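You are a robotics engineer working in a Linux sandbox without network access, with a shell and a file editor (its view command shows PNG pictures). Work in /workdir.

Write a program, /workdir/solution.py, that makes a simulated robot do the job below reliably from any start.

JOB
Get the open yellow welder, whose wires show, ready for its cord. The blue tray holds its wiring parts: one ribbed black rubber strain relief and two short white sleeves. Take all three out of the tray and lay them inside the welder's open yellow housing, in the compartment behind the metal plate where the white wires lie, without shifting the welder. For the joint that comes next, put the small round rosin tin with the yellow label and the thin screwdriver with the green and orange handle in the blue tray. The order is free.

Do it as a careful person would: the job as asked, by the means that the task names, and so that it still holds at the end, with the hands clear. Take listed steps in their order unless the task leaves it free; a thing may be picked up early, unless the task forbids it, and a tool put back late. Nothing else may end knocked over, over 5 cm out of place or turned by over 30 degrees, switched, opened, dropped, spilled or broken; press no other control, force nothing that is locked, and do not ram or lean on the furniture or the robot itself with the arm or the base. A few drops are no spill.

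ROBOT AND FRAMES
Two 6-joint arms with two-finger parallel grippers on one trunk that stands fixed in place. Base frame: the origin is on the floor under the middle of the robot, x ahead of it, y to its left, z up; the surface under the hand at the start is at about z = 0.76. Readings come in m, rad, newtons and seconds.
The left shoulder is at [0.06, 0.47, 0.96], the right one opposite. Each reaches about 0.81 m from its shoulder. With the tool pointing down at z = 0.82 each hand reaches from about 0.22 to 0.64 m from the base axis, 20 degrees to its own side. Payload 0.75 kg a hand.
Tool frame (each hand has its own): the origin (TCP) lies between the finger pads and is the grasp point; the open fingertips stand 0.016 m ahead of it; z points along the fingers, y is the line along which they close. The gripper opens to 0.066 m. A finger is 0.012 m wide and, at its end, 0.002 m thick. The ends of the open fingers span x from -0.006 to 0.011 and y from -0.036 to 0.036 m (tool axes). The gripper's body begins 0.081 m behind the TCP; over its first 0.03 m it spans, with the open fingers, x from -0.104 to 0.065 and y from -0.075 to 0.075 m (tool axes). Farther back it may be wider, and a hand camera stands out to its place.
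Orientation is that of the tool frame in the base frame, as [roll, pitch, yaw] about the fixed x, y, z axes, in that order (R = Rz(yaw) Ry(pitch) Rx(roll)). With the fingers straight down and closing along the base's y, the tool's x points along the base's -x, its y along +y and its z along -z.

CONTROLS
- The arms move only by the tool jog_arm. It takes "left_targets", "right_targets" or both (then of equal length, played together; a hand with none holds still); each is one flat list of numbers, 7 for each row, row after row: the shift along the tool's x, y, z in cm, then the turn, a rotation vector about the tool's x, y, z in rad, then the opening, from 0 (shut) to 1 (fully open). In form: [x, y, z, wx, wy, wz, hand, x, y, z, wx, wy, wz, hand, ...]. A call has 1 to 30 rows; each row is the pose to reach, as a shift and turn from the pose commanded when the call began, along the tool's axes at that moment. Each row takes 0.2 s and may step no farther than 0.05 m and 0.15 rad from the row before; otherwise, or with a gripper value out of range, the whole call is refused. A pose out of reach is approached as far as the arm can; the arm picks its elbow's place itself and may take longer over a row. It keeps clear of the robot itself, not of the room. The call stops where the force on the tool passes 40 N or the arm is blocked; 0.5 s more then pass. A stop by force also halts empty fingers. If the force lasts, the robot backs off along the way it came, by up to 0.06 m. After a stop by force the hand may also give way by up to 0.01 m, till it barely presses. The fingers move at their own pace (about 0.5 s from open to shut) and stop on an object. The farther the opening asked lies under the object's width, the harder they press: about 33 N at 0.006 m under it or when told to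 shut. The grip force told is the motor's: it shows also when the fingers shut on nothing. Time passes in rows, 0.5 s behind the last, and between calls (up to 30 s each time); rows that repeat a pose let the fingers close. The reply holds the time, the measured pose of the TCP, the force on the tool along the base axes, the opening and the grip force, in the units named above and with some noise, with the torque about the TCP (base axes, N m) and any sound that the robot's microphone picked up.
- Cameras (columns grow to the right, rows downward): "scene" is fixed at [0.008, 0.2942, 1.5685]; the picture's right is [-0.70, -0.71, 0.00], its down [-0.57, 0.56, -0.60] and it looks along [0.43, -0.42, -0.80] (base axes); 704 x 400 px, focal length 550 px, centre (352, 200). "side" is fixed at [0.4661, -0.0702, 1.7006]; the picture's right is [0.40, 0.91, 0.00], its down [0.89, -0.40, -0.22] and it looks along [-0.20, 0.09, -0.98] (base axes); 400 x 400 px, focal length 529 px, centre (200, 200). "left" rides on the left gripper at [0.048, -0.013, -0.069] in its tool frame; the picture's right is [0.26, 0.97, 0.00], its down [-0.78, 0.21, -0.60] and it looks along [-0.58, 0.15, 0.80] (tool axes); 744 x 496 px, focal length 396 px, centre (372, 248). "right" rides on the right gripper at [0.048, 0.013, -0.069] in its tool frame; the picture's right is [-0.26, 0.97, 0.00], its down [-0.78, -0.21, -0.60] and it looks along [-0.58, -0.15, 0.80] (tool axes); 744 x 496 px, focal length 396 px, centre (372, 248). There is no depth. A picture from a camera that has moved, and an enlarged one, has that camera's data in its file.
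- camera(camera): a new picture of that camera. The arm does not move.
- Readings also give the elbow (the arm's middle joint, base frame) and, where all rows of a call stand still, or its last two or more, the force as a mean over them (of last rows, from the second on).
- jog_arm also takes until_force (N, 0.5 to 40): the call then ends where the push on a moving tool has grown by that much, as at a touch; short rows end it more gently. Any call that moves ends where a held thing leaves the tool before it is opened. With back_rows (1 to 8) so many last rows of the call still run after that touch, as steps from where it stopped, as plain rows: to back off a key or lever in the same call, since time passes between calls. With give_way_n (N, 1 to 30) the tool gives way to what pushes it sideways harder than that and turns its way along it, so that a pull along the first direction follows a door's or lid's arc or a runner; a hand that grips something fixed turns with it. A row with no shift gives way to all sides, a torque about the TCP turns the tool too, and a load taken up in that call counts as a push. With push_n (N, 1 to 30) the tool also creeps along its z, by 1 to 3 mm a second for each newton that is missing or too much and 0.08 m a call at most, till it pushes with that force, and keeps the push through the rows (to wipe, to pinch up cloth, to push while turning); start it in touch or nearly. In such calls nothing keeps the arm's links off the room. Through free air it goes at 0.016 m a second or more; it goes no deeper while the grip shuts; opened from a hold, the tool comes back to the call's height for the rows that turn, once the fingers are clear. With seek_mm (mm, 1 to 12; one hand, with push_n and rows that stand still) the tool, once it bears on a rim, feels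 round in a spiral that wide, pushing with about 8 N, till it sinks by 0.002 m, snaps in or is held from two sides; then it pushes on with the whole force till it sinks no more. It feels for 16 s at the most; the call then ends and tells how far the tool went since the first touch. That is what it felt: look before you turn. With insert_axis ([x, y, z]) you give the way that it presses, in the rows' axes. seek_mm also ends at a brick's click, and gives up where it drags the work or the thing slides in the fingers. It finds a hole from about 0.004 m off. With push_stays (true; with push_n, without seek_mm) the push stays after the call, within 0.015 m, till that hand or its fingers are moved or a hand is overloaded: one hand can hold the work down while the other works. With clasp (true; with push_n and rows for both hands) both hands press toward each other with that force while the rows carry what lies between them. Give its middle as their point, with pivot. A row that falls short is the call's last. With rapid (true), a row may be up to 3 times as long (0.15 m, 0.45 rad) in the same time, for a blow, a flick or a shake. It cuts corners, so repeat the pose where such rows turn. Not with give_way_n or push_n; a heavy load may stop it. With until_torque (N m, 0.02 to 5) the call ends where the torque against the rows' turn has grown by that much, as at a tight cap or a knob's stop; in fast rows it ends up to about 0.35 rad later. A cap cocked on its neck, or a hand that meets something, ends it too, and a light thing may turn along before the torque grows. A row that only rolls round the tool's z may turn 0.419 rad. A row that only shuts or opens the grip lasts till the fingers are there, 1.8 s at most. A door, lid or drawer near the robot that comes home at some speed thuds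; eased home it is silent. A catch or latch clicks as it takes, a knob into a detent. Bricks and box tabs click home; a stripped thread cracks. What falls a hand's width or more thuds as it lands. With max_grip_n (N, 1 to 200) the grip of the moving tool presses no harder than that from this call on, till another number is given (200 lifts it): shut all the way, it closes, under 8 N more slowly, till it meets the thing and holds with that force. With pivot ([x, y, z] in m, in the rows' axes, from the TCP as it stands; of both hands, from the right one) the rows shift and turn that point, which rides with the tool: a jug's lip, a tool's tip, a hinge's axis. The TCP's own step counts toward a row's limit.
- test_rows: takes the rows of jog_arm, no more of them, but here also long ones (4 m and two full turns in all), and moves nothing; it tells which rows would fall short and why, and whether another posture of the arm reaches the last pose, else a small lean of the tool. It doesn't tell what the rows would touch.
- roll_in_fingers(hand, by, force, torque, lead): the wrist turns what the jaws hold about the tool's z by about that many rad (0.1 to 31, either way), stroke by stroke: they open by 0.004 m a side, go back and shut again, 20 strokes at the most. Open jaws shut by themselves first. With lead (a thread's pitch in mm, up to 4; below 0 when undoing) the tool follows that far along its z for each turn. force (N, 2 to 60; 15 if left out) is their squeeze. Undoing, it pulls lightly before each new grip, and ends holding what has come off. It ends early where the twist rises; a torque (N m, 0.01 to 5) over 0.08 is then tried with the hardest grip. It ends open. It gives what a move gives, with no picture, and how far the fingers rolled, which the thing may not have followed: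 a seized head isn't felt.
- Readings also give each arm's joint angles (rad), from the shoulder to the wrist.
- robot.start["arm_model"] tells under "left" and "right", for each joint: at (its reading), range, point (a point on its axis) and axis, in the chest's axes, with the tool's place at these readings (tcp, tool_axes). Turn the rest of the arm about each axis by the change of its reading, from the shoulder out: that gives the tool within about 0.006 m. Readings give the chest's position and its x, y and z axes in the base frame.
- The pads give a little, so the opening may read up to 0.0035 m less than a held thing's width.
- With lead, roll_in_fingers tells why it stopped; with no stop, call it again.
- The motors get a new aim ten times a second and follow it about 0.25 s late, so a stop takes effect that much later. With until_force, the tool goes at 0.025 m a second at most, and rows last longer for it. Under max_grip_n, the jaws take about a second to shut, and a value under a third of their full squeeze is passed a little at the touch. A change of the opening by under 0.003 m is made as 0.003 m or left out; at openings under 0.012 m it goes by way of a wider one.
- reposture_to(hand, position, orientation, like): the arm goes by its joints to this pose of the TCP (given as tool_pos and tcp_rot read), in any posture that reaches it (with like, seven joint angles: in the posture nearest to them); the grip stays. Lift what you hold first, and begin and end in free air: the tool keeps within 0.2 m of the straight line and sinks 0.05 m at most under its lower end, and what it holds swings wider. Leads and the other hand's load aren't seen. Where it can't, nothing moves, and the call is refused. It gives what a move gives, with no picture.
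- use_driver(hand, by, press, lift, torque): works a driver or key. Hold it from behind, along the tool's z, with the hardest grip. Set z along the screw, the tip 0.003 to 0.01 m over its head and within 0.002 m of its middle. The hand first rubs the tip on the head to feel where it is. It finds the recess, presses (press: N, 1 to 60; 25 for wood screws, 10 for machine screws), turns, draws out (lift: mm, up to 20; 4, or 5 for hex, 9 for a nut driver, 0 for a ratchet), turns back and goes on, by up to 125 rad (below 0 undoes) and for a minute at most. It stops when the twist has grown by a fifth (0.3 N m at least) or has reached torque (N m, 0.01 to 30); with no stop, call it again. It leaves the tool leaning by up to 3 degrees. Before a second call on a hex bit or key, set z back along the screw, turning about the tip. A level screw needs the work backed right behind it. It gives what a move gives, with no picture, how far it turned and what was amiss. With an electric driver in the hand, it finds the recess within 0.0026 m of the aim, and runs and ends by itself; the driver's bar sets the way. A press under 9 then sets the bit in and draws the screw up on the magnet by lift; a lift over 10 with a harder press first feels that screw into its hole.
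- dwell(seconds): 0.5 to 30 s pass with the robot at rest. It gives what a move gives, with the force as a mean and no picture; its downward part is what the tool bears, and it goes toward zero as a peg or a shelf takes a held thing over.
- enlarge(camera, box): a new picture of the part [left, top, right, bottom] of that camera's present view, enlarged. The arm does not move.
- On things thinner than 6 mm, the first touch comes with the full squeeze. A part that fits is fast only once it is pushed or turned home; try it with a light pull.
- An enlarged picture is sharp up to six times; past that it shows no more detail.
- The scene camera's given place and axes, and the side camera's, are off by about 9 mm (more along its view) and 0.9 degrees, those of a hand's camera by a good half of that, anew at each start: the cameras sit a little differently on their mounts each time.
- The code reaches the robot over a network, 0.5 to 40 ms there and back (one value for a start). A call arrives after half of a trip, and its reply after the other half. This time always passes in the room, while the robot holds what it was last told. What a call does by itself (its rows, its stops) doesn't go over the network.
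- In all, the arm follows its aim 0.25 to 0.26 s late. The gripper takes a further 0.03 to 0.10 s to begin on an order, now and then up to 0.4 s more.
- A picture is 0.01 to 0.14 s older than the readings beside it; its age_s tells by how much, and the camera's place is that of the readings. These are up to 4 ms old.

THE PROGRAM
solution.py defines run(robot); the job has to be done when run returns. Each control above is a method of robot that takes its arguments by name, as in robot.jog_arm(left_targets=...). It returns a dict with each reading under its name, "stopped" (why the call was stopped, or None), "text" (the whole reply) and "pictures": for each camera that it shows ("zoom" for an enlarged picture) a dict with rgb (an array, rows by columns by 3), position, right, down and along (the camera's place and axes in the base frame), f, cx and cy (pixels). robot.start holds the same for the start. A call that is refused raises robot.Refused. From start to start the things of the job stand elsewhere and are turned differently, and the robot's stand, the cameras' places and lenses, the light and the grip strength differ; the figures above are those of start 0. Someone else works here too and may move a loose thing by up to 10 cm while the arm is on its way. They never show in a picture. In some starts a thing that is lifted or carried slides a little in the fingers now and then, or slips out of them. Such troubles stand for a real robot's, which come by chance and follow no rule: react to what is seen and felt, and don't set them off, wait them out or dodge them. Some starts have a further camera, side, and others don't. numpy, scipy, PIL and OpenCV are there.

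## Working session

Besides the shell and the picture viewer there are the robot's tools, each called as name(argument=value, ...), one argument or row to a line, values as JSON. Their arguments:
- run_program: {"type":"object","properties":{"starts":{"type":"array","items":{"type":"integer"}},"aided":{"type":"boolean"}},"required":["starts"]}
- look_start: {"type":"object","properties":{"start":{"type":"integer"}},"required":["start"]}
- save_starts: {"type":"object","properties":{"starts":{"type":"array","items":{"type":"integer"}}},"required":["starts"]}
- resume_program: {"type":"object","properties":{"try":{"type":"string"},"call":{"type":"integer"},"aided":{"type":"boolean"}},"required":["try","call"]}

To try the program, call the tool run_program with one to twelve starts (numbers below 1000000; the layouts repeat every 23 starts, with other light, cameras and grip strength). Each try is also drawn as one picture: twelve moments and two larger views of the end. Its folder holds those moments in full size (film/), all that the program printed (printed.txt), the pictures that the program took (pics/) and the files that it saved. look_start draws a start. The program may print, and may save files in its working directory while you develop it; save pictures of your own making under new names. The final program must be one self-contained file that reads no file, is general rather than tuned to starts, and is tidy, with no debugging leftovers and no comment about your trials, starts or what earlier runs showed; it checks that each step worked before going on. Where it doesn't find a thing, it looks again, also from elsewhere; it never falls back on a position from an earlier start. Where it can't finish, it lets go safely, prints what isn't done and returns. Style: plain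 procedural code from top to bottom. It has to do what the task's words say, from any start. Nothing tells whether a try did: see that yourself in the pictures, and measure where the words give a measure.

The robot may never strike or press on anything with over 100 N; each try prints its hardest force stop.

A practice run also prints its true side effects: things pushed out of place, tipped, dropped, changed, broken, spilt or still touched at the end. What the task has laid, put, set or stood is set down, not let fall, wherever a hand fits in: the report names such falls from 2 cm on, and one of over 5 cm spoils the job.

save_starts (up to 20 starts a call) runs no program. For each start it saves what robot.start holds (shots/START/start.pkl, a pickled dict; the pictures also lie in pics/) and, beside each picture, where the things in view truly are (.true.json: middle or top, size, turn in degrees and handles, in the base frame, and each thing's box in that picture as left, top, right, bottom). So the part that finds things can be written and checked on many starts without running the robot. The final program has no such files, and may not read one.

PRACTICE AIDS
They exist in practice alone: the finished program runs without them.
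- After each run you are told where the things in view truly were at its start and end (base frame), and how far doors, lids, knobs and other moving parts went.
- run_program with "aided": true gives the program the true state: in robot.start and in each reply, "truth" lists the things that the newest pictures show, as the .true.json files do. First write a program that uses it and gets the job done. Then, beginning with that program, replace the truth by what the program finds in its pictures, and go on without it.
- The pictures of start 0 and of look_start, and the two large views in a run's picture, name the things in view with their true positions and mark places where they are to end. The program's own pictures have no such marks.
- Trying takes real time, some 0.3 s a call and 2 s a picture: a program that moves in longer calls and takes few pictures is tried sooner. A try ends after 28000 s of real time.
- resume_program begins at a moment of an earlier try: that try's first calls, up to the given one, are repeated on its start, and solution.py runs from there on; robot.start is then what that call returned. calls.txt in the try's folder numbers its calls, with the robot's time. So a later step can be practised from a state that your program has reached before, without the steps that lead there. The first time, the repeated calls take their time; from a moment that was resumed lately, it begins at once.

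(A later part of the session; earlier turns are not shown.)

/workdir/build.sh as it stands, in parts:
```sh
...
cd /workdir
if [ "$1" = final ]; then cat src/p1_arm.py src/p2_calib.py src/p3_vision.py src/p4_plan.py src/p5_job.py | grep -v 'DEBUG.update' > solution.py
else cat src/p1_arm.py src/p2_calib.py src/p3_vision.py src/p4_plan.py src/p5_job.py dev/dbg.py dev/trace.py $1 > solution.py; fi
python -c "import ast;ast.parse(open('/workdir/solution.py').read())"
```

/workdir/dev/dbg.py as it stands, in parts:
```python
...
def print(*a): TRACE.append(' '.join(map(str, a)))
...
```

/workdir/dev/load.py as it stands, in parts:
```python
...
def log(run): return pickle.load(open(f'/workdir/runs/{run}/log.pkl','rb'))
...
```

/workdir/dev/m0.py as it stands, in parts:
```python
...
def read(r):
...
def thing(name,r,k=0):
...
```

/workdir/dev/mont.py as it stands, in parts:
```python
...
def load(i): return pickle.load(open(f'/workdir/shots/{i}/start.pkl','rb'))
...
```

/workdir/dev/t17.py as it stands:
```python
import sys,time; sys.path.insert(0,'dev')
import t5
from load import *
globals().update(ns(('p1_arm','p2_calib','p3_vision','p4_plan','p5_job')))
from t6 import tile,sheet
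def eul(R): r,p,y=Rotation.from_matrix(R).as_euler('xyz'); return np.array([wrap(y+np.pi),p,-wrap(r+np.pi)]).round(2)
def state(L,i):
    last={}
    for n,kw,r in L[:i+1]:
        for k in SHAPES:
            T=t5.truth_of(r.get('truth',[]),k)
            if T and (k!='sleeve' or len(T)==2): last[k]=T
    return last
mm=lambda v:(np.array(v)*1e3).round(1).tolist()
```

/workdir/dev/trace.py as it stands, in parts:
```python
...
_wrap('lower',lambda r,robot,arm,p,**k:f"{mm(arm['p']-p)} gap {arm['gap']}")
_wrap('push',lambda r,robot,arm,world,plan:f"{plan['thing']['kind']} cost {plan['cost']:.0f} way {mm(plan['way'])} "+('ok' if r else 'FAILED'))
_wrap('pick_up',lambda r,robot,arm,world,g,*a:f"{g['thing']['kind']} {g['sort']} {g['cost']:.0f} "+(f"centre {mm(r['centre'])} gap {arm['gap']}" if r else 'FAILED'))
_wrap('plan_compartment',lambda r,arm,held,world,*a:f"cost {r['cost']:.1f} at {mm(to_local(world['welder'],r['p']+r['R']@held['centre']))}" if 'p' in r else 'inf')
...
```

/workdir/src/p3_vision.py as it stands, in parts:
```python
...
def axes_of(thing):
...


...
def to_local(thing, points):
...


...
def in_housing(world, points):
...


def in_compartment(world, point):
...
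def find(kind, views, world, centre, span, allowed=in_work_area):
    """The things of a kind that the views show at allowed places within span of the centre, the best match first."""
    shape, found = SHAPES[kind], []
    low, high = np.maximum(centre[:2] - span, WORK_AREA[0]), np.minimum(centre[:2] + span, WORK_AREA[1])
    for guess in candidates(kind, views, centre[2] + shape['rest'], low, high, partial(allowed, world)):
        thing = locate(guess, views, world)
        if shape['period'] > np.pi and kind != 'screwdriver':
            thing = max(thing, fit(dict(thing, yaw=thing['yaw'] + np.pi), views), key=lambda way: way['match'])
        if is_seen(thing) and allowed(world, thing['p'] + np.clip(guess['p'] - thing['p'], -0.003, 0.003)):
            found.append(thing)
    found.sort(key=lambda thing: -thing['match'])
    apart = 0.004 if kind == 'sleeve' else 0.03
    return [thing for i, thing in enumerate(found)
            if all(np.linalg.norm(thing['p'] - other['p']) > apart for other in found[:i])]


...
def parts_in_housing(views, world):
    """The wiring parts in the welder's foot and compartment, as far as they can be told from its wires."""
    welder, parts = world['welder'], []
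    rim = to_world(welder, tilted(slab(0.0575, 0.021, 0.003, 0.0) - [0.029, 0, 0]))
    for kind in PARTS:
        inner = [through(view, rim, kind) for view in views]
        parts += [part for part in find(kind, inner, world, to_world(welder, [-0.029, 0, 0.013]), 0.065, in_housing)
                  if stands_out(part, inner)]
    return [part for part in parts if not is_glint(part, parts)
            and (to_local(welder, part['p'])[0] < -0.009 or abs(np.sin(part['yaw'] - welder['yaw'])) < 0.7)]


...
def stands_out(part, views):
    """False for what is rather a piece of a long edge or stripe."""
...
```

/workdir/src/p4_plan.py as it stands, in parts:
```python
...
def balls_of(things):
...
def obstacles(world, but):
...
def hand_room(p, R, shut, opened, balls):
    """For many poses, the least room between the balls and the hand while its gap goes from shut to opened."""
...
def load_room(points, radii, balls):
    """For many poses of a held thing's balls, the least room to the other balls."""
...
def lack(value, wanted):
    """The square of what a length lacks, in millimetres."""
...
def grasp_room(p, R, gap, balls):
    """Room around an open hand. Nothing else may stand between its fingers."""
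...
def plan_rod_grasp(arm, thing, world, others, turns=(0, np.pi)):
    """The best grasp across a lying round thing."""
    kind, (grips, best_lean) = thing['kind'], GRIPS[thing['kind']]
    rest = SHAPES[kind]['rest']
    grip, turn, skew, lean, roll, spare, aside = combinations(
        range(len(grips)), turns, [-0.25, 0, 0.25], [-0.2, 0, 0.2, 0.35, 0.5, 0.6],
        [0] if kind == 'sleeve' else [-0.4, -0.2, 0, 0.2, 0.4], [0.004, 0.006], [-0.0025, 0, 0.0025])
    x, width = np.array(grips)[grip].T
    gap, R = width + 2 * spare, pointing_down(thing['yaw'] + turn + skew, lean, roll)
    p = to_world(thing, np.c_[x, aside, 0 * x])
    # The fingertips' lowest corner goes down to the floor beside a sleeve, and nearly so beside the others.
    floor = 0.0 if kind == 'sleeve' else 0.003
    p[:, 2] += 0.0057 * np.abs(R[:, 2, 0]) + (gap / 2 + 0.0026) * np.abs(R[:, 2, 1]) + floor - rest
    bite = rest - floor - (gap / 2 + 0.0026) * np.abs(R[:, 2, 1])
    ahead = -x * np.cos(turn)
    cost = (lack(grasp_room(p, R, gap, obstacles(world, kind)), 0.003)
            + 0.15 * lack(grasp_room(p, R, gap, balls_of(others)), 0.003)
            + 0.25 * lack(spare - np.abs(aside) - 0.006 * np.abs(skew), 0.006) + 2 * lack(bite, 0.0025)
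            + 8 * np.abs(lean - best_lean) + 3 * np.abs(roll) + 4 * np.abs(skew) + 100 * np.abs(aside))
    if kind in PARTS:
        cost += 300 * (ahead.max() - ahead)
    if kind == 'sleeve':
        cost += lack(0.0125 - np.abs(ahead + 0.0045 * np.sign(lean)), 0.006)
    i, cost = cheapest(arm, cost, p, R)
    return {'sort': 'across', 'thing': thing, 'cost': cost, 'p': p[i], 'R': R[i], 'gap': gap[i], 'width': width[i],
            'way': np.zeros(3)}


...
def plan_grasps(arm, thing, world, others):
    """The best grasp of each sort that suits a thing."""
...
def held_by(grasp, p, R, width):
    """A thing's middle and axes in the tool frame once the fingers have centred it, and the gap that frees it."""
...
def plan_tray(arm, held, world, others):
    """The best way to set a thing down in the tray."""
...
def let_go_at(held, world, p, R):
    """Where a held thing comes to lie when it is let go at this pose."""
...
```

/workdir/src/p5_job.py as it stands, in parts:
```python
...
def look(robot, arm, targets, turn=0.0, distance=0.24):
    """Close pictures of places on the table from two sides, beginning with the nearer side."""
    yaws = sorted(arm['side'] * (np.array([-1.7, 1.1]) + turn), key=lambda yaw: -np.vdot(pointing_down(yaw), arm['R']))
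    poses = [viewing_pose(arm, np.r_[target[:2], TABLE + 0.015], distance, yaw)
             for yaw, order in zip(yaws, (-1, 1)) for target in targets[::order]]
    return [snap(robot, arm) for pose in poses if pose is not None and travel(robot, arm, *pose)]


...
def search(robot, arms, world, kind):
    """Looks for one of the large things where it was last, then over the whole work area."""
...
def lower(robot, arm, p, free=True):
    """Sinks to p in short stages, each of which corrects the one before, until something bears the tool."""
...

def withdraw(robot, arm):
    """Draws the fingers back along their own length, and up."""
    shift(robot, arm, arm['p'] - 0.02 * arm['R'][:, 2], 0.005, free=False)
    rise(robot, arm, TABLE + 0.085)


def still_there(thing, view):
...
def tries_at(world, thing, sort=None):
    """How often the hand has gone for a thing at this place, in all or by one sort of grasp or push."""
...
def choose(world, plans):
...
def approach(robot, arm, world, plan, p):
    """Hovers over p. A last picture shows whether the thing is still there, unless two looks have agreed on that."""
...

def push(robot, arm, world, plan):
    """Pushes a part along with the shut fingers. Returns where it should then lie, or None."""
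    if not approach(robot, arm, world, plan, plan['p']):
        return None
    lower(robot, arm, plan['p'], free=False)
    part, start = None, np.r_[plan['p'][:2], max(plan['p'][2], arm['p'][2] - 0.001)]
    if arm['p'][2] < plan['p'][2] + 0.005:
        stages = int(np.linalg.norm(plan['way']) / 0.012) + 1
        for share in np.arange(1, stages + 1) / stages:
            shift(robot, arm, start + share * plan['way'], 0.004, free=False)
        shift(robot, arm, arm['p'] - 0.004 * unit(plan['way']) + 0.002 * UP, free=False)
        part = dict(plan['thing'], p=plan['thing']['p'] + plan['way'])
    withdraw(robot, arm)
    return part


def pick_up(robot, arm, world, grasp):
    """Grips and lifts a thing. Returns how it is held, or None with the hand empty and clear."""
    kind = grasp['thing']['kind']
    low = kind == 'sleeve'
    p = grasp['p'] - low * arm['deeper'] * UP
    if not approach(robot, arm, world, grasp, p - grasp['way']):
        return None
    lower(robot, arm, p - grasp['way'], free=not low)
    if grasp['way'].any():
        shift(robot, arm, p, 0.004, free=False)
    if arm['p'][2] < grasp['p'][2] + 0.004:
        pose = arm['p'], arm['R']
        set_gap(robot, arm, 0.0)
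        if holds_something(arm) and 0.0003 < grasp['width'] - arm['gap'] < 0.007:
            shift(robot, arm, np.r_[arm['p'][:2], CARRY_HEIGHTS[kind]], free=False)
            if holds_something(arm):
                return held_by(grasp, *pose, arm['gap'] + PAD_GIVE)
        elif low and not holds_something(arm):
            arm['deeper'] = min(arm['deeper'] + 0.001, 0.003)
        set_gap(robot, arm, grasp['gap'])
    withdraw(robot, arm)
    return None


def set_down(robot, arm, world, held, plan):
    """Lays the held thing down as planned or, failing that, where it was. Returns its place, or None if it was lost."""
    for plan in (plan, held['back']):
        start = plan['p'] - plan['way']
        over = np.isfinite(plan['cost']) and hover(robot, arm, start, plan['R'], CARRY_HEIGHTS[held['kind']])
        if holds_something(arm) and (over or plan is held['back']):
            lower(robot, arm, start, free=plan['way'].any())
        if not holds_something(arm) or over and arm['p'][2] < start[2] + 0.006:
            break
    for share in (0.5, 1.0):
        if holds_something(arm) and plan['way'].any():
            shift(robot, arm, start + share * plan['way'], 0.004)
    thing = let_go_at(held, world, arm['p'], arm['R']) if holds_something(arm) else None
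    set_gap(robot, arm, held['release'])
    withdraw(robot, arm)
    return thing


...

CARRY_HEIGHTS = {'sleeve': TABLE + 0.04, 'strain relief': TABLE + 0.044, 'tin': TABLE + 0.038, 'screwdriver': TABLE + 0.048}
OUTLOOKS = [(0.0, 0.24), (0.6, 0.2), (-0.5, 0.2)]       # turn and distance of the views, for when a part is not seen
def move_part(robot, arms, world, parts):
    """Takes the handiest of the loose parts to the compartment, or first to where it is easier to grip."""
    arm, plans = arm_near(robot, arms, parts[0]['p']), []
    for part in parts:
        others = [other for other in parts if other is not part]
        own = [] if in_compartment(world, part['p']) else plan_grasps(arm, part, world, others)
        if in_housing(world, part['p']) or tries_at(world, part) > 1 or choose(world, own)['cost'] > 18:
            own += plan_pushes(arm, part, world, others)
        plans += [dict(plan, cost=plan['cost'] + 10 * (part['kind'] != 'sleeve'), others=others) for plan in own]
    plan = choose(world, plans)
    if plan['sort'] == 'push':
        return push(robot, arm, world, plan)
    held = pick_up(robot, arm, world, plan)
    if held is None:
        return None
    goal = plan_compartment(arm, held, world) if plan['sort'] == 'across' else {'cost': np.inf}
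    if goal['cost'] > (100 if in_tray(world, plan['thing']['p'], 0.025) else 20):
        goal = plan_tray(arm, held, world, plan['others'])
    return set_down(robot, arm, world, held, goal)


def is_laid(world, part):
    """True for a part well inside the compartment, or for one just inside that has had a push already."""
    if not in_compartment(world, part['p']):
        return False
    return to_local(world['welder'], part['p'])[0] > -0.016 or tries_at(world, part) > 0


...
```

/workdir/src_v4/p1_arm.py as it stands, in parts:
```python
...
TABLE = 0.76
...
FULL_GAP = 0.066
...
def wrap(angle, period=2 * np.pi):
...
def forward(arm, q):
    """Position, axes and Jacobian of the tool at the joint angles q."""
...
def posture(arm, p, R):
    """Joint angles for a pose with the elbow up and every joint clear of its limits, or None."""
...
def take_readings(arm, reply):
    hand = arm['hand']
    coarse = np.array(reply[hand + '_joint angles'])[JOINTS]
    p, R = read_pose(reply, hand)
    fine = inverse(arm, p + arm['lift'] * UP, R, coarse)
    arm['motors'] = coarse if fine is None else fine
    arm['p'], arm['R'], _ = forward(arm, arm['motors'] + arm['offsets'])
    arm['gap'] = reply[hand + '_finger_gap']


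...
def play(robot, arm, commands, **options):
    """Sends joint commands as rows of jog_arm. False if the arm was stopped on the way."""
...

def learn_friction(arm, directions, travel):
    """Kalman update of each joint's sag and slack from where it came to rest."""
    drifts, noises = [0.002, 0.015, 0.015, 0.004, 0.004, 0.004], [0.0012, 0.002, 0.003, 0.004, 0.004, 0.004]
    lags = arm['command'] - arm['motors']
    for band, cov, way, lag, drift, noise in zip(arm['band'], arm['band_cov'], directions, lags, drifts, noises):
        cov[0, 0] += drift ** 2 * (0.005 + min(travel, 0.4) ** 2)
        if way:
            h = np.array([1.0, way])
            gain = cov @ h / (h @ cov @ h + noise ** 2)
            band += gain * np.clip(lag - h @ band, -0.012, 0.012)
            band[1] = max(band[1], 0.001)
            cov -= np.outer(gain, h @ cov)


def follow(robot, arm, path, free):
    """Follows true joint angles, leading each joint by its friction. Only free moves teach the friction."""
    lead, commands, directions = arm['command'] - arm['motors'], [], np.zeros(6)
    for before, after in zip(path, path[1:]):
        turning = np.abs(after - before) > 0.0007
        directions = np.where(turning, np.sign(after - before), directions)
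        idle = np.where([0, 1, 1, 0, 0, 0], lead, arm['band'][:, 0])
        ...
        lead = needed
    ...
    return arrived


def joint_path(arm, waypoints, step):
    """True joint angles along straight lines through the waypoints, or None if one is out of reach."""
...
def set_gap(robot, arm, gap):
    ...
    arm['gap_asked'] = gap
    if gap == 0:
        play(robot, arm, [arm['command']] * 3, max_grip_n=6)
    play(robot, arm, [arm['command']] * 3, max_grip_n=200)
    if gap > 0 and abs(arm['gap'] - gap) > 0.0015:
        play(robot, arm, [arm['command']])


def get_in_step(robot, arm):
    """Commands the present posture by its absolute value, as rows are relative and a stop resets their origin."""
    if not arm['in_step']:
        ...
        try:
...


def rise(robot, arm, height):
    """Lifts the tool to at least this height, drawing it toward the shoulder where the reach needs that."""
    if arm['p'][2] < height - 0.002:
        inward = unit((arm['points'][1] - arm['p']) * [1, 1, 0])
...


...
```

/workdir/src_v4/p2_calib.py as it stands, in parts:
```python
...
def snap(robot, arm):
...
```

View /workdir/view/a.png

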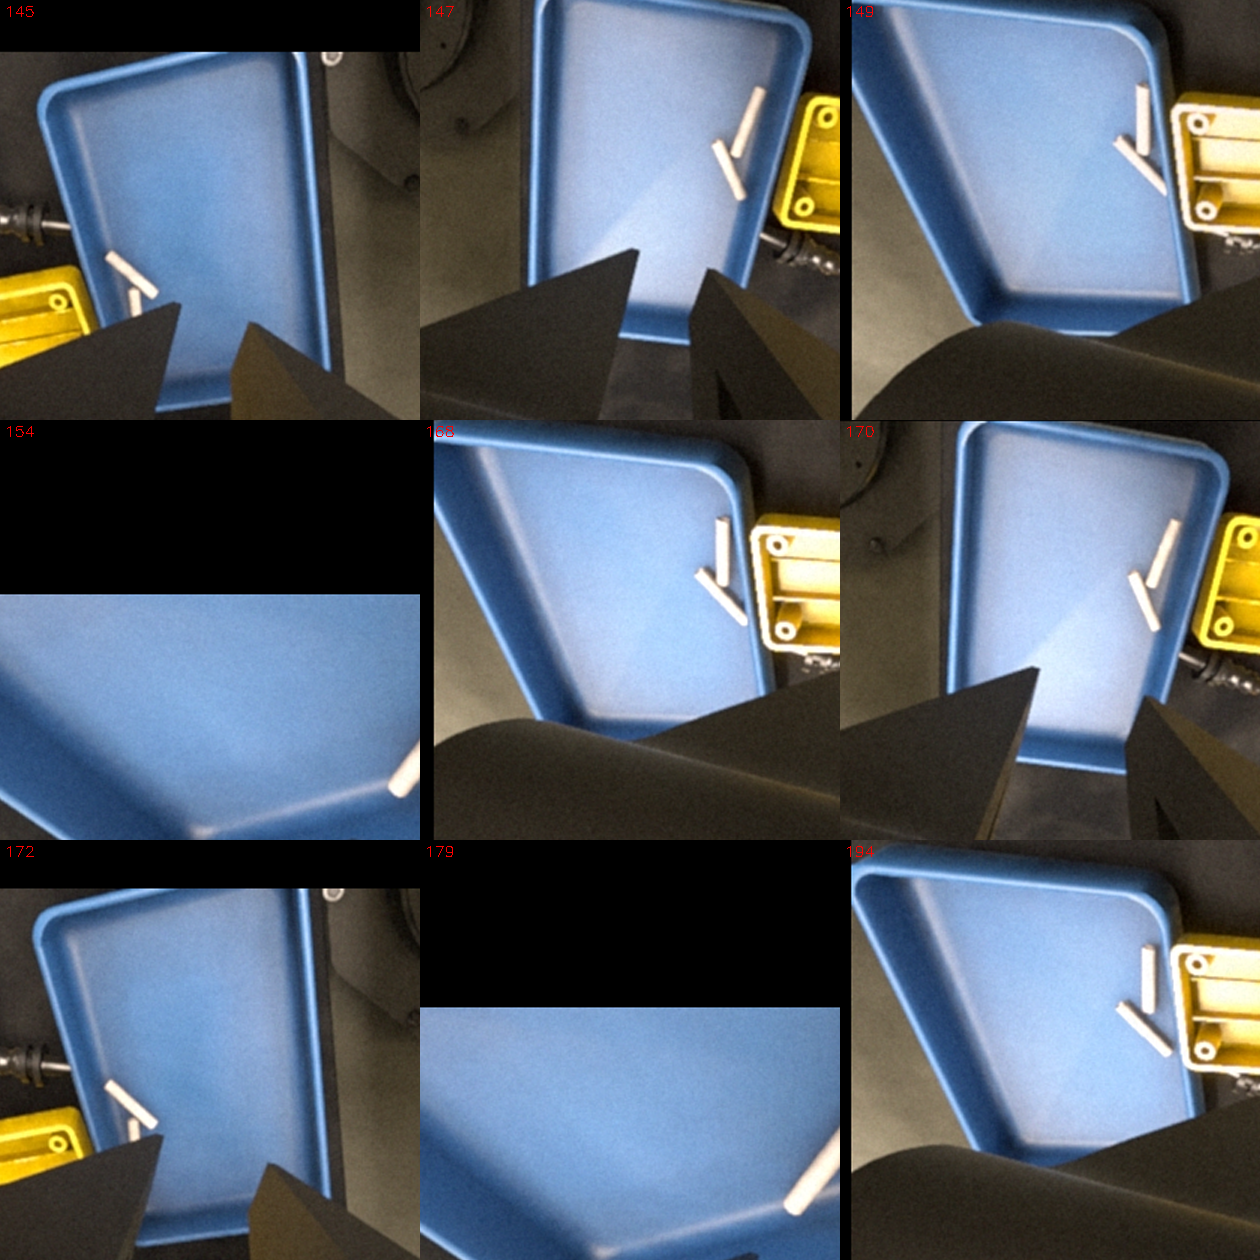

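```bash
cd /workdir && rm -rf src_v5 && cp -r src src_v5 && python - <<'E'
import re
def sub(path, a, b):
    s=open(path).read(); assert s.count(a)==1,(path,a,s.count(a)); open(path,'w').write(s.replace(a,b))
p='src/p1_arm.py'
sub(p,"    arm['gap'] = reply[hand + '_finger_gap']\n","    arm['gap'], arm['grip'] = reply[hand + '_finger_gap'], reply[hand + '_grasp_force']\n")
sub(p,"""    if gap == 0:
        play(robot, arm, [arm['command']] * 3, max_grip_n=6)
    play(robot, arm, [arm['command']] * 3, max_grip_n=200)
    if gap > 0 and abs(arm['gap'] - gap) > 0.0015:
        play(robot, arm, [arm['command']])
""","""    for force in (6, 25) if gap == 0 else (200,):
        play(robot, arm, [arm['command']] * 3, max_grip_n=force)
    if gap == 0 and arm['grip'] < 15:
        play(robot, arm, [arm['command']] * 3, max_grip_n=18)
    elif gap > 0 and abs(arm['gap'] - gap) > 0.0015:
        play(robot, arm, [arm['command']])
""")
s=open(p).read()
m=re.search(r"def get_in_step.*?\n\n\n",s,re.S); block=m.group(0); s=s.replace(block,'')
s=s.replace("def learn_friction",block+"def learn_friction")
s=s.replace("""    lead, commands, directions = arm['command']""","""    get_in_step(robot, arm)
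    lead, commands, directions = arm['command']""")
s=s.replace("""    rise(robot, arm, height)
    get_in_step(robot, arm)
""","""    rise(robot, arm, height)
""")
open(p,'w').write(s)
p='src/p5_job.py'
sub(p,"""    return [snap(robot, arm) for pose in poses""","""    rise(robot, arm, TABLE + 0.085)
    arm['gap_asked'] = FULL_GAP
    return [snap(robot, arm) for pose in poses""")
E
cat > dev/t26.py <<'E'
"""swept clearance of carried things"""
exec(open('dev/t17.py').read())
import glob,os,copy
for d in sorted(sum([glob.glob(f'runs/{a}*') for a in sys.argv[1:]],[])):
    L,D=log(os.path.basename(d)); arms=D['arms']; T=state(L,60); world={k:T[k][0] for k in ('tray','welder','tin','screwdriver')}; world['tried']=[]
    out=[]
    for kind in ('tin','screwdriver'):
        arm=copy.deepcopy(arms[0] if world[kind]['p'][1]>-0.06 else arms[1])
        g=choose(world,plan_grasps(arm,world[kind],world,[])); held=held_by(g,g['p'],g['R'],g['width']); plan=plan_tray(arm,held,world,[])
        H=CARRY_HEIGHTS[kind]+0.012; p0=np.r_[g['p'][:2],H]; q=posture(arm,p0,g['R']); arm['motors']=q-arm['offsets']; arm['p']=p0
        path=joint_path(arm,[(np.r_[plan['p'][:2],H],plan['R'])],0.03); P=[forward(arm,a+(b-a)*s)[:2] for a,b in zip(path,path[1:]) for s in (0,.5)]
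        p=np.array([x[0] for x in P]); R=np.array([x[1] for x in P]); B=BALLS[kind]
        pts=p[:,None]+np.einsum('nij,kj->nki',R,B[:,:3]@held['axes'].T+held['centre'])
        out.append(f"{kind[:3]} {arm['hand'][0]} load {load_room(pts,B[:,3],obstacles(world,kind)).min()*1e3:.0f} hand {min(hand_room(p[i:i+1],R[i:i+1],0,held['width'],obstacles(world,kind))[0] for i in range(len(p)))*1e3:.0f} low {((pts[...,2]-B[:,3]).min()-TABLE)*1e3:.0f} turn {np.degrees(wrap(eul(plan['R'])[0]-eul(g['R'])[0])):.0f}")
        world[kind]=let_go_at(held,world,plan['p'],plan['R'])
    print(d[5:],' | '.join(out))
E
python dev/t26.py 025 026 027; python dev/story.py 027_start21 440 700 | cut -c1-170 | tail -30; grep -h goal shots/0/pics/*side.true.json | head -5; python -c "
import json,glob
for t in json.load(open(glob.glob('shots/0/pics/*side*.true.json')[0])): print(t)" | cut -c1-250
```

```text
025_start1 tin l load 19 hand 20 low 44 turn 17 | scr r load 25 hand 20 low 43 turn 108
025_start7 tin l load 18 hand 20 low 43 turn 62 | scr r load 24 hand 20 low 48 turn -117
025_start8 tin l load 15 hand 20 low 39 turn 163 | scr r load 25 hand 20 low 48 turn -174
025_start9 tin l load 15 hand 20 low 39 turn 163 | scr r load 24 hand 20 low 48 turn 36
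026_start10 tin l load 15 hand 20 low 40 turn 163 | scr r load 25 hand 20 low 43 turn 96
026_start11 tin l load 19 hand 20 low 44 turn 17 | scr r load 26 hand 20 low 48 turn 159
026_start12 tin l load 15 hand 20 low 40 turn 163 | scr r load 28 hand 20 low 48 turn 166
026_start13 tin l load 19 hand 20 low 44 turn 17 | scr r load 25 hand 20 low 48 turn -125
026_start14 tin l load 19 hand 20 low 44 turn 17 | scr r load 25 hand 20 low 46 turn 150
026_start15 tin l load 15 hand 20 low 39 turn 163 | scr r load 24 hand 20 low 47 turn 177
026_start16 tin l load 19 hand 20 low 44 turn 17 | scr r load 19 hand 20 low 48 turn 173
026_start17 tin l load 15 hand 20 low 39 turn 163 | scr r load 26 hand 20 low 51 turn -36
026_start18 tin l load 19 hand 20 low 44 turn 16 | scr r load 25 hand 20 low 42 turn 69
026_start19 tin l load 15 hand 20 low 40 turn 163 | scr r load 26 hand 20 low 47 turn 49
027_start20 tin l load 15 hand 20 low 39 turn 163 | scr r load 24 hand 20 low 49 turn -46
027_start21 tin l load 19 hand 20 low 44 turn 17 | scr r load 25 hand 20 low 48 turn -150
027_start22 tin l load 19 hand 20 low 44 turn 17 | scr r load 25 hand 20 low 48 turn -100
027_start23 tin l load 19 hand 20 low 44 turn 17 | scr r load 25 hand 20 low 48 turn 167
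027_start24 tin l load 19 hand 20 low 44 turn 17 | scr r load 25 hand 20 low 43 turn 108
027_start25 tin l load 15 hand 20 low 39 turn 163 | scr r load 26 hand 20 low 51 turn 49
[448] track True tin m0.80 e[0.0,1.5,0.0] -0 tin:t[-145,27,0]2
[466] pick_up tin sides 1 centre [-0.9,-0.0,6.2] gap 0.064
[466] plan_tray cost 3.2 at [18.0,6.0,5.3]
## call 470 parts tray moved [-1.0,5.0,-2.0]
DROP tin 0.68 470
[479] set_down LOST
[483] track True tin m0.86 e[0.2,-4.2,-0.2] -0 tin:t[-13,9,4]-4
[487] track True tin m0.91 e[0.2,1.3,-0.2] -0 tin:t[-13,9,4]-4
[496] track True screwd m0.81 e[1.7,2.3,1.0] 1 scr:t[218,121,6]-31
[500] plan_tray cost 9.0 at [11.0,28.0,30.6]
[500] plan_tray cost 16.7 at [11.0,28.0,28.0]
[516] pick_up screwdriver across 9 centre [-42.7,-0.0,-1.6] gap 0.0129
[516] plan_tray cost 9.6 at [11.0,28.0,28.1]
## call 518 open welder moved [-12.0,33.0,-7.0]
## call 518 parts tray moved [-7.0,3.0,5.0]
DROP screwdriver 0.82 521
[529] set_down LOST
[533] track False screwd m0.81 e[109.8,-198.7,-23.0] 113
[537] track False screwd m0.81 e[109.8,-198.7,-23.0] 113
[541] track False screwd m0.81 e[109.8,-198.7,-23.0] 113
[545] track False screwd m0.81 e[109.8,-198.7,-23.0] 113
[549] track True screwd m0.63 e[9.2,2.0,-11.0] -8 scr:t[28,4,30]-148
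[554] track False screwd m0.63 e[9.2,2.0,-11.0] -8
[558] track False screwd m0.63 e[9.2,2.0,-11.0] -8
[562] track True screwd m0.51 e[13.0,-31.0,-23.0] -4 scr:t[28,4,30]-148
[566] track False screwd m0.51 e[13.0,-31.0,-23.0] -4
[570] track False screwd m0.51 e[13.0,-31.0,-23.0] -4
[574] track False screwd m0.51 e[13.0,-31.0,-23.0] -4
[578] track True tin m0.89 e[0.0,0.5,-0.2] -0 tin:t[-13,9,4]-5
Not in place: wiring parts,screwdriver.
time_s
things
```

```bash
cd /workdir && cat > /tmp/a.py <<'E'
exec(open('dev/t17.py').read())
L,D=log('027_start21')
for i in range(513,523):
    n,kw,r=L[i]; R=Rotation.from_euler('xyz',r['right_tcp_rot']).as_matrix()
    T=[t for t in r.get('truth',[]) if 'screw' in t['name']]
    print(i,n,len(kw.get('right_targets',[]))//7,mm(r['right_tool_pos']),eul(R),np.round(r['right_joint angles'],2).tolist(),r['right_finger_gap'],r['stopped'],[(mm(t['centre'])) for t in T])
kw=L[518][1]; rows=np.array(kw['right_targets']).reshape(-1,7); r=L[517][2]; R0=Rotation.from_euler('xyz',r['right_tcp_rot']).as_matrix()
for row in rows[::2]: print(mm(r['right_tool_pos']+R0@row[:3]/100),eul(R0@rot(row[3:6])))
E
python /tmp/a.py; python -c "
import json,glob
for t in json.load(open(glob.glob('/workdir/shots/0/pics/*side*.true.json')[0]))['things']: print(t)" | cut -c1-250
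```

```text
513 jog_arm 2 [486.4, -189.7, 780.2] [-2.08  0.06 -0.  ] [0.59, 0.81, 0.0, 1.26, -0.03, 1.12, 2.68] 0.028 None [[462.0, -224.0, 766.0], [815.0, -345.0, 762.0]]
514 jog_arm 3 [486.6, -189.2, 780.2] [-2.08  0.06 -0.  ] [0.59, 0.81, 0.0, 1.26, -0.02, 1.12, 2.68] 0.0136 None [[463.0, -224.0, 766.0], [815.0, -345.0, 762.0]]
515 jog_arm 3 [486.3, -189.4, 780.2] [-2.08  0.06 -0.01] [0.59, 0.81, 0.0, 1.26, -0.02, 1.12, 2.68] 0.0129 None [[462.0, -225.0, 766.0], [815.0, -345.0, 762.0]]
516 jog_arm 9 [484.3, -191.0, 818.5] [-2.08  0.02  0.02] [0.59, 0.7, 0.0, 1.32, -0.02, 1.12, 2.68] 0.0129 None [[460.0, -226.0, 802.0], [815.0, -345.0, 762.0]]
517 jog_arm 4 [483.3, -191.7, 832.0] [-2.08  0.02  0.01] [0.59, 0.68, 0.0, 1.31, -0.02, 1.16, 2.68] 0.0129 None [[460.0, -226.0, 816.0], [815.0, -345.0, 762.0]]
518 jog_arm 30 [395.8, -89.7, 834.6] [1.05 0.03 0.21] [0.76, 0.69, 0.0, 1.3, 0.23, 1.18, -0.38] 0.0129 None [[417.0, -53.0, 817.0]]
519 jog_arm 11 [359.8, -56.0, 834.9] [2.16 0.29 0.09] [0.83, 0.7, 0.0, 1.3, 0.32, 1.18, -1.47] 0.0129 None [[338.0, -16.0, 830.0]]
520 jog_arm 4 [359.5, -56.1, 834.9] [2.16 0.29 0.09] [0.83, 0.7, 0.0, 1.3, 0.32, 1.18, -1.48] 0.0227 None [[354.0, -23.0, 790.0]]
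521 jog_arm 4 [359.4, -56.1, 834.9] [2.16 0.29 0.09] [0.83, 0.7, 0.0, 1.3, 0.32, 1.18, -1.48] 0.0 None [[354.0, -23.0, 790.0]]
522 jog_arm 4 [359.9, -57.1, 856.4] [2.16 0.28 0.1 ] [0.83, 0.67, 0.0, 1.28, 0.31, 1.24, -1.45] 0.0 None [[354.0, -23.0, 790.0]]
[480.2, -192.4, 828.7] [-2.08  0.03  0.01]
[474.1, -189.9, 825.4] [-1.96  0.03 -0.01]
[468.1, -183.3, 825.5] [-1.74  0.02 -0.03]
[462.2, -176.5, 825.6] [-1.52 -0.   -0.04]
[456.3, -169.6, 825.6] [-1.29 -0.03 -0.05]
[450.3, -162.5, 825.7] [-1.07 -0.05 -0.05]
[444.3, -155.3, 825.8] [-0.85 -0.08 -0.03]
[437.7, -148.4, 825.9] [-0.62 -0.1  -0.02]
[431.5, -141.0, 826.0] [-0.4  -0.12  0.01]
[426.4, -132.4, 814.8] [-0.17 -0.14  0.04]
[419.9, -124.9, 814.9] [ 0.05 -0.14  0.08]
[413.3, -117.3, 815.1] [ 0.28 -0.12  0.12]
[406.5, -109.8, 815.4] [ 0.5  -0.1   0.16]
[399.6, -102.3, 815.6] [ 0.72 -0.06  0.2 ]
[392.6, -94.9, 815.9] [ 0.94 -0.02  0.22]
{'name': 'spare strain relief', 'centre': [0.37, -0.02, 0.772], 'size': [0.044, 0.014, 0.016], 'yaw': -90.0, 'tilt': 0, 'foot_top_z': [0.764, 0.78], 'box': [190, 247, 214, 260]}
{'name': 'open welder', 'centre': [0.473, 0.063, 0.786], 'size': [0.301, 0.121, 0.052], 'yaw': -90.0, 'tilt': 7, 'foot_top_z': [0.742, 0.829], 'box': [194, 257, 356, 347]}
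{'name': 'insulating sleeve', 'centre': [0.37, 0.01, 0.766], 'size': [0.025, 0.005, 0.005], 'yaw': 0.0, 'tilt': 0, 'foot_top_z': [0.764, 0.769], 'box': [214, 240, 221, 254]}
{'name': 'insulating sleeve', 'centre': [0.37, 0.035, 0.766], 'size': [0.025, 0.005, 0.005], 'yaw': 0.0, 'tilt': 0, 'foot_top_z': [0.764, 0.769], 'box': [226, 234, 234, 248]}
{'name': 'rosin tin', 'centre': [0.39, 0.14, 0.77], 'size': [0.06, 0.06, 0.02], 'yaw': -90.0, 'tilt': 0, 'foot_top_z': [0.76, 0.78]}
{'name': 'parts tray', 'centre': [0.365, 0.009, 0.772], 'size': [0.13, 0.09, 0.025], 'yaw': -90.0, 'tilt': 0, 'foot_top_z': [0.76, 0.785], 'box': [173, 207, 259, 281]}
{'name': 'small screwdriver', 'centre': [0.437, -0.19, 0.766], 'size': [0.139, 0.016, 0.016], 'yaw': -82.0, 'tilt': 2, 'foot_top_z': [0.755, 0.776], 'box': [92, 304, 163, 350]}
{'name': 'rosin tin lid', 'centre': [0.39, 0.14, 0.779], 'size': [0.066, 0.065, 0.008], 'yaw': -90.0, 'tilt': 0, 'foot_top_z': [0.775, 0.783], 'box': [271, 209, 308, 246]}
{'name': 'heater plate', 'centre': [0.647, -0.209, 0.771], 'size': [0.144, 0.066, 0.024], 'yaw': -92.0, 'tilt': 2, 'foot_top_z': [0.756, 0.786]}
{'name': 'heater plate', 'centre': [0.716, -0.227, 0.771], 'size': [0.144, 0.066, 0.024], 'yaw': -91.0, 'tilt': 2, 'foot_top_z': [0.756, 0.786]}
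{'name': 'short screw', 'centre': [0.635, 0.11, 0.762], 'size': [0.015, 0.006, 0.006], 'yaw': 20.0, 'tilt': 23, 'foot_top_z': [0.758, 0.767]}
{'name': 'housing cover', 'centre': [0.698, 0.144, 0.808], 'size': [0.148, 0.118, 0.026], 'yaw': -86.0, 'tilt': 7, 'foot_top_z': [0.787, 0.83], 'box': [369, 343, 400, 400]}
{'name': 'long-nose pliers', 'centre': [0.714, -0.417, 0.766], 'size': [0.185, 0.039, 0.016], 'yaw': -35.0, 'tilt': 0, 'foot_top_z': [0.758, 0.774]}
{'name': 'pliers handle', 'centre': [0.71, -0.38, 0.766], 'moves': 'turns', 'axis': [0.0, 0.0, -1.0], 'pivot': [0.745, -0.425, 0.762], 'now': 0.0, 'shut_open': [0.0, 28.0]}
{'name': 'heater plate', 'centre': [0.784, -0.186, 0.771], 'size': [0.144, 0.066, 0.024], 'yaw': -88.0, 'tilt': 2, 'foot_top_z': [0.756, 0.786]}
{'name': 'closed welder', 'centre': [0.694, 0.218, 0.786], 'size': [0.301, 0.121, 0.052], 'yaw': -86.0, 'tilt': 7, 'foot_top_z': [0.742, 0.829], 'box': [365, 343, 391, 400]}
```

```bash
cd /workdir && cat > /tmp/a.py <<'E'
exec(open('dev/t17.py').read())
import copy
L,D=log('027_start21'); arm=copy.deepcopy(D['arms'][1]); T=state(L,516); world={k:T[k][0] for k in ('tray','welder','tin')}
take_readings(arm,L[519][2]); p1,R1=arm['p'],arm['R']
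take_readings(arm,L[517][2]); p0,R0=arm['p'],arm['R']; print(mm(p0),eul(R0),mm(p1),eul(R1), arm['offsets'].round(3))
S=state(L,517)['screwdriver'][0]; c=(S['p']-p0)@R0; A=R0.T@axes_of(S); print(mm(c),A.round(2))
path=joint_path(arm,[(p1,R1)],0.03); B=BALLS['screwdriver']
for q in path[::2]:
    p,R,_=forward(arm,q); pts=p+(B[:,:3]@A.T+c)@R.T
    print(eul(R),mm(pts[-1]),mm(load_room(pts[None],B[:,3],obstacles(world,'x'))),mm(hand_room(p[None],R[None],0,0.016,obstacles(world,'x'))))
print(mm(world['welder']['p']))
for i in (516,517,518,519): print([ (t['name'],t['centre'],t.get('tilt')) for t in L[i][2]['truth'] if 'small screw' in t['name'] or 'open weld' in t['name']], L[i][2]['right_wrist_force'])
E
python /tmp/a.py
```

```text
[485.6, -187.7, 816.4] [-2.16  0.   -0.  ] [359.0, -53.0, 820.7] [2.07 0.3  0.11] [-0.008  0.     0.003  0.027 -0.012  0.058]
[-46.1, -0.1, 0.6] [[-1.   -0.01 -0.  ]
 [-0.01  1.   -0.  ]
 [ 0.   -0.   -1.  ]]
[-2.16  0.   -0.  ] [422.3, -282.0, 816.0] [82.3] [20.0]
[-1.93 -0.01 -0.02] [438.1, -286.6, 815.2] [73.7] [20.0]
[-1.71 -0.02 -0.03] [455.9, -285.8, 813.6] [67.1] [20.0]
[-1.49 -0.04 -0.03] [474.5, -279.5, 811.6] [63.0] [20.0]
[-1.26 -0.06 -0.03] [492.6, -267.5, 809.4] [61.6] [20.0]
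[-1.04 -0.08 -0.02] [509.0, -250.1, 807.2] [62.6] [20.0]
[-0.82 -0.1  -0.  ] [522.5, -227.8, 805.2] [65.5] [20.0]
[-0.59 -0.12  0.03] [532.2, -201.3, 803.9] [64.3] [20.0]
[-0.37 -0.12  0.06] [537.3, -171.7, 803.3] [58.3] [20.0]
[-0.14 -0.12  0.09] [537.1, -140.0, 803.8] [45.2] [20.0]
[ 0.08 -0.11  0.13] [531.4, -107.6, 805.4] [21.5] [20.0]
[ 0.31 -0.09  0.17] [520.1, -75.7, 808.2] [3.3] [20.0]
[ 0.53 -0.05  0.2 ] [503.6, -45.5, 812.2] [10.8] [20.0]
[ 0.75 -0.01  0.22] [482.3, -18.3, 817.2] [19.5] [20.0]
[0.97 0.04 0.23] [456.9, 4.9, 823.1] [29.8] [20.0]
[1.18 0.09 0.24] [428.5, 23.4, 829.6] [28.6] [20.0]
[1.4  0.15 0.23] [398.1, 36.5, 836.3] [27.8] [20.0]
[1.62 0.21 0.2 ] [366.9, 44.0, 842.9] [27.2] [20.0]
[1.85 0.26 0.16] [336.2, 45.9, 848.9] [25.5] [20.0]
[2.07 0.3  0.11] [307.0, 42.4, 853.9] [23.3] [20.0]
[501.5, 36.0, 760.0]
[('open welder', [0.474, 0.063, 0.786], 7), ('small screwdriver', [0.46, -0.226, 0.802], 5)] [18.2, 13.6, -4.8]
[('open welder', [0.474, 0.063, 0.786], 7), ('small screwdriver', [0.46, -0.226, 0.816], 4)] [-4.7, -2.8, -7.8]
[('open welder', [0.461, 0.096, 0.786], 7), ('small screwdriver', [0.417, -0.053, 0.817], 23)] [-5.0, -5.9, 2.1]
[('open welder', [0.461, 0.096, 0.786], 7), ('small screwdriver', [0.338, -0.016, 0.83], 18)] [-8.1, -9.2, 2.6]
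```

```bash
cd /workdir && grep -h parts_in_housing runs/02[5-7]*/trace.txt | sed 's/.*parts_in_housing //' | tr '|' '\n' | grep -v none | sed 's/^ *//; s/, /,/g' | python -c "
import sys,re
A=[]
for l in sys.stdin:
    m=re.match(r'(\w+) m([\d.]+) e\[(.*?)\] (\S+)( IN)?',l)
    if m: e=eval(m.group(3)); A.append((m.group(1),bool(m.group(5)),(e[0]**2+e[1]**2)**.5<6,float(m.group(2))))
from collections import defaultdict
G=defaultdict(list)
for k,i,ok,m in A: G[k,i,ok].append(m)
for k in sorted(G): print(k,len(G[k]),sorted(G[k])[:14],max(G[k]))
"
```

```text
('sleeve', False, False) 10 [0.47, 0.48, 0.57, 0.59, 0.63, 0.66, 0.67, 0.67, 0.68, 0.69] 0.69
('sleeve', False, True) 29 [0.49, 0.54, 0.54, 0.54, 0.55, 0.55, 0.57, 0.58, 0.59, 0.6, 0.61, 0.62, 0.63, 0.63] 0.79
('sleeve', True, False) 18 [0.46, 0.46, 0.47, 0.47, 0.48, 0.51, 0.52, 0.54, 0.55, 0.56, 0.56, 0.57, 0.58, 0.58] 0.71
('sleeve', True, True) 66 [0.46, 0.47, 0.47, 0.47, 0.49, 0.49, 0.49, 0.5, 0.51, 0.51, 0.51, 0.51, 0.51, 0.52] 0.82
('strain', False, False) 1 [0.72] 0.72
('strain', False, True) 7 [0.67, 0.67, 0.69, 0.69, 0.71, 0.81, 0.81] 0.81
('strain', True, False) 12 [0.45, 0.56, 0.57, 0.59, 0.59, 0.62, 0.67, 0.68, 0.68, 0.69, 0.71, 0.71] 0.71
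('strain', True, True) 29 [0.52, 0.53, 0.54, 0.55, 0.57, 0.57, 0.59, 0.59, 0.59, 0.59, 0.6, 0.6, 0.6, 0.6] 0.73
```

```bash
cd /workdir && python - <<'E'
def sub(path, a, b):
    s=open(path).read(); assert s.count(a)==1,(path,a,s.count(a)); open(path,'w').write(s.replace(a,b))
p='src/p5_job.py'
sub(p,'''    """Pushes a part along with the shut fingers. Returns where it should then lie, or None."""
    if not approach(robot, arm, world, plan, plan['p']):
        return None
    lower(robot, arm, plan['p'], free=False)
    part, start = None, np.r_[plan['p'][:2], max(plan['p'][2], arm['p'][2] - 0.001)]
''','''    """Pushes a part along with the shut fingers."""
    if not approach(robot, arm, world, plan, plan['p']):
        return
    lower(robot, arm, plan['p'], free=False)
    start = np.r_[plan['p'][:2], max(plan['p'][2], arm['p'][2] - 0.001)]
''')
sub(p,'''        part = dict(plan['thing'], p=plan['thing']['p'] + plan['way'])
    withdraw(robot, arm)
    return part
''','''    withdraw(robot, arm)
''')
sub(p,'''        return push(robot, arm, world, plan)
''','''        push(robot, arm, world, plan)
        return None
''')
sub(p,'''    """True for a part well inside the compartment, or for one just inside that has had a push already."""
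    if not in_compartment(world, part['p']):
        return False
    return to_local(world['welder'], part['p'])[0] > -0.016 or tries_at(world, part) > 0
''','''    """True for a part well inside the compartment, or for one just inside that a push has not moved."""
    limit = -0.025 if tries_at(world, part) else -0.016
    return in_housing(world, part['p']) and to_local(world['welder'], part['p'])[0] > limit
''')
sub(p,"CARRY_HEIGHTS = {'sleeve': TABLE + 0.04, 'strain relief': TABLE + 0.044, 'tin': TABLE + 0.038, 'screwdriver': TABLE + 0.048}","CARRY_HEIGHTS = {'sleeve': 0.04, 'strain relief': 0.044, 'tin': 0.038, 'screwdriver': 0.068}")
sub(p,"CARRY_HEIGHTS[kind]]","TABLE + CARRY_HEIGHTS[kind]]")
sub(p,"plan['R'], CARRY_HEIGHTS[held['kind']])","plan['R'], TABLE + CARRY_HEIGHTS[held['kind']])")
p='src/p3_vision.py'
sub(p,'''    apart = 0.004 if kind == 'sleeve' else 0.03
    return [thing for i, thing in enumerate(found)
            if all(np.linalg.norm(thing['p'] - other['p']) > apart for other in found[:i])]
''','''    apart = [0.016, 0.0035] if kind == 'sleeve' else 0.025
    return [thing for i, thing in enumerate(found)
            if all((np.abs(to_local(other, thing['p'])[:2]) > apart).any() for other in found[:i])]
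''')
sub(p,"if stands_out(part, inner)]","if part['match'] > 0.5 and stands_out(part, inner)]")
p='src/p4_plan.py'
s=open(p).read(); assert s.count("0.15 * lack(grasp_room(p, R, gap, balls_of(others)), 0.003)")==2
open(p,'w').write(s.replace("0.15 * lack(grasp_room(p, R, gap, balls_of(others)), 0.003)","0.4 * lack(grasp_room(p, R, gap, balls_of(others)), 0.002)"))
sub('dev/trace.py',"+('ok' if r else 'FAILED'))\n_wrap('pick_up'","+'done')\n_wrap('pick_up'")
sub('dev/trace.py',"""centre {mm(r['centre'])} gap {arm['gap']}""","""centre {mm(r['centre'])} gap {arm['gap']} grip {arm['grip']}""")
sub('dev/t26.py',"H=CARRY_HEIGHTS[kind]+0.012","H=TABLE+CARRY_HEIGHTS[kind]+0.012")
E
./build.sh dev/x3c.py
```

```text
(no output)
```

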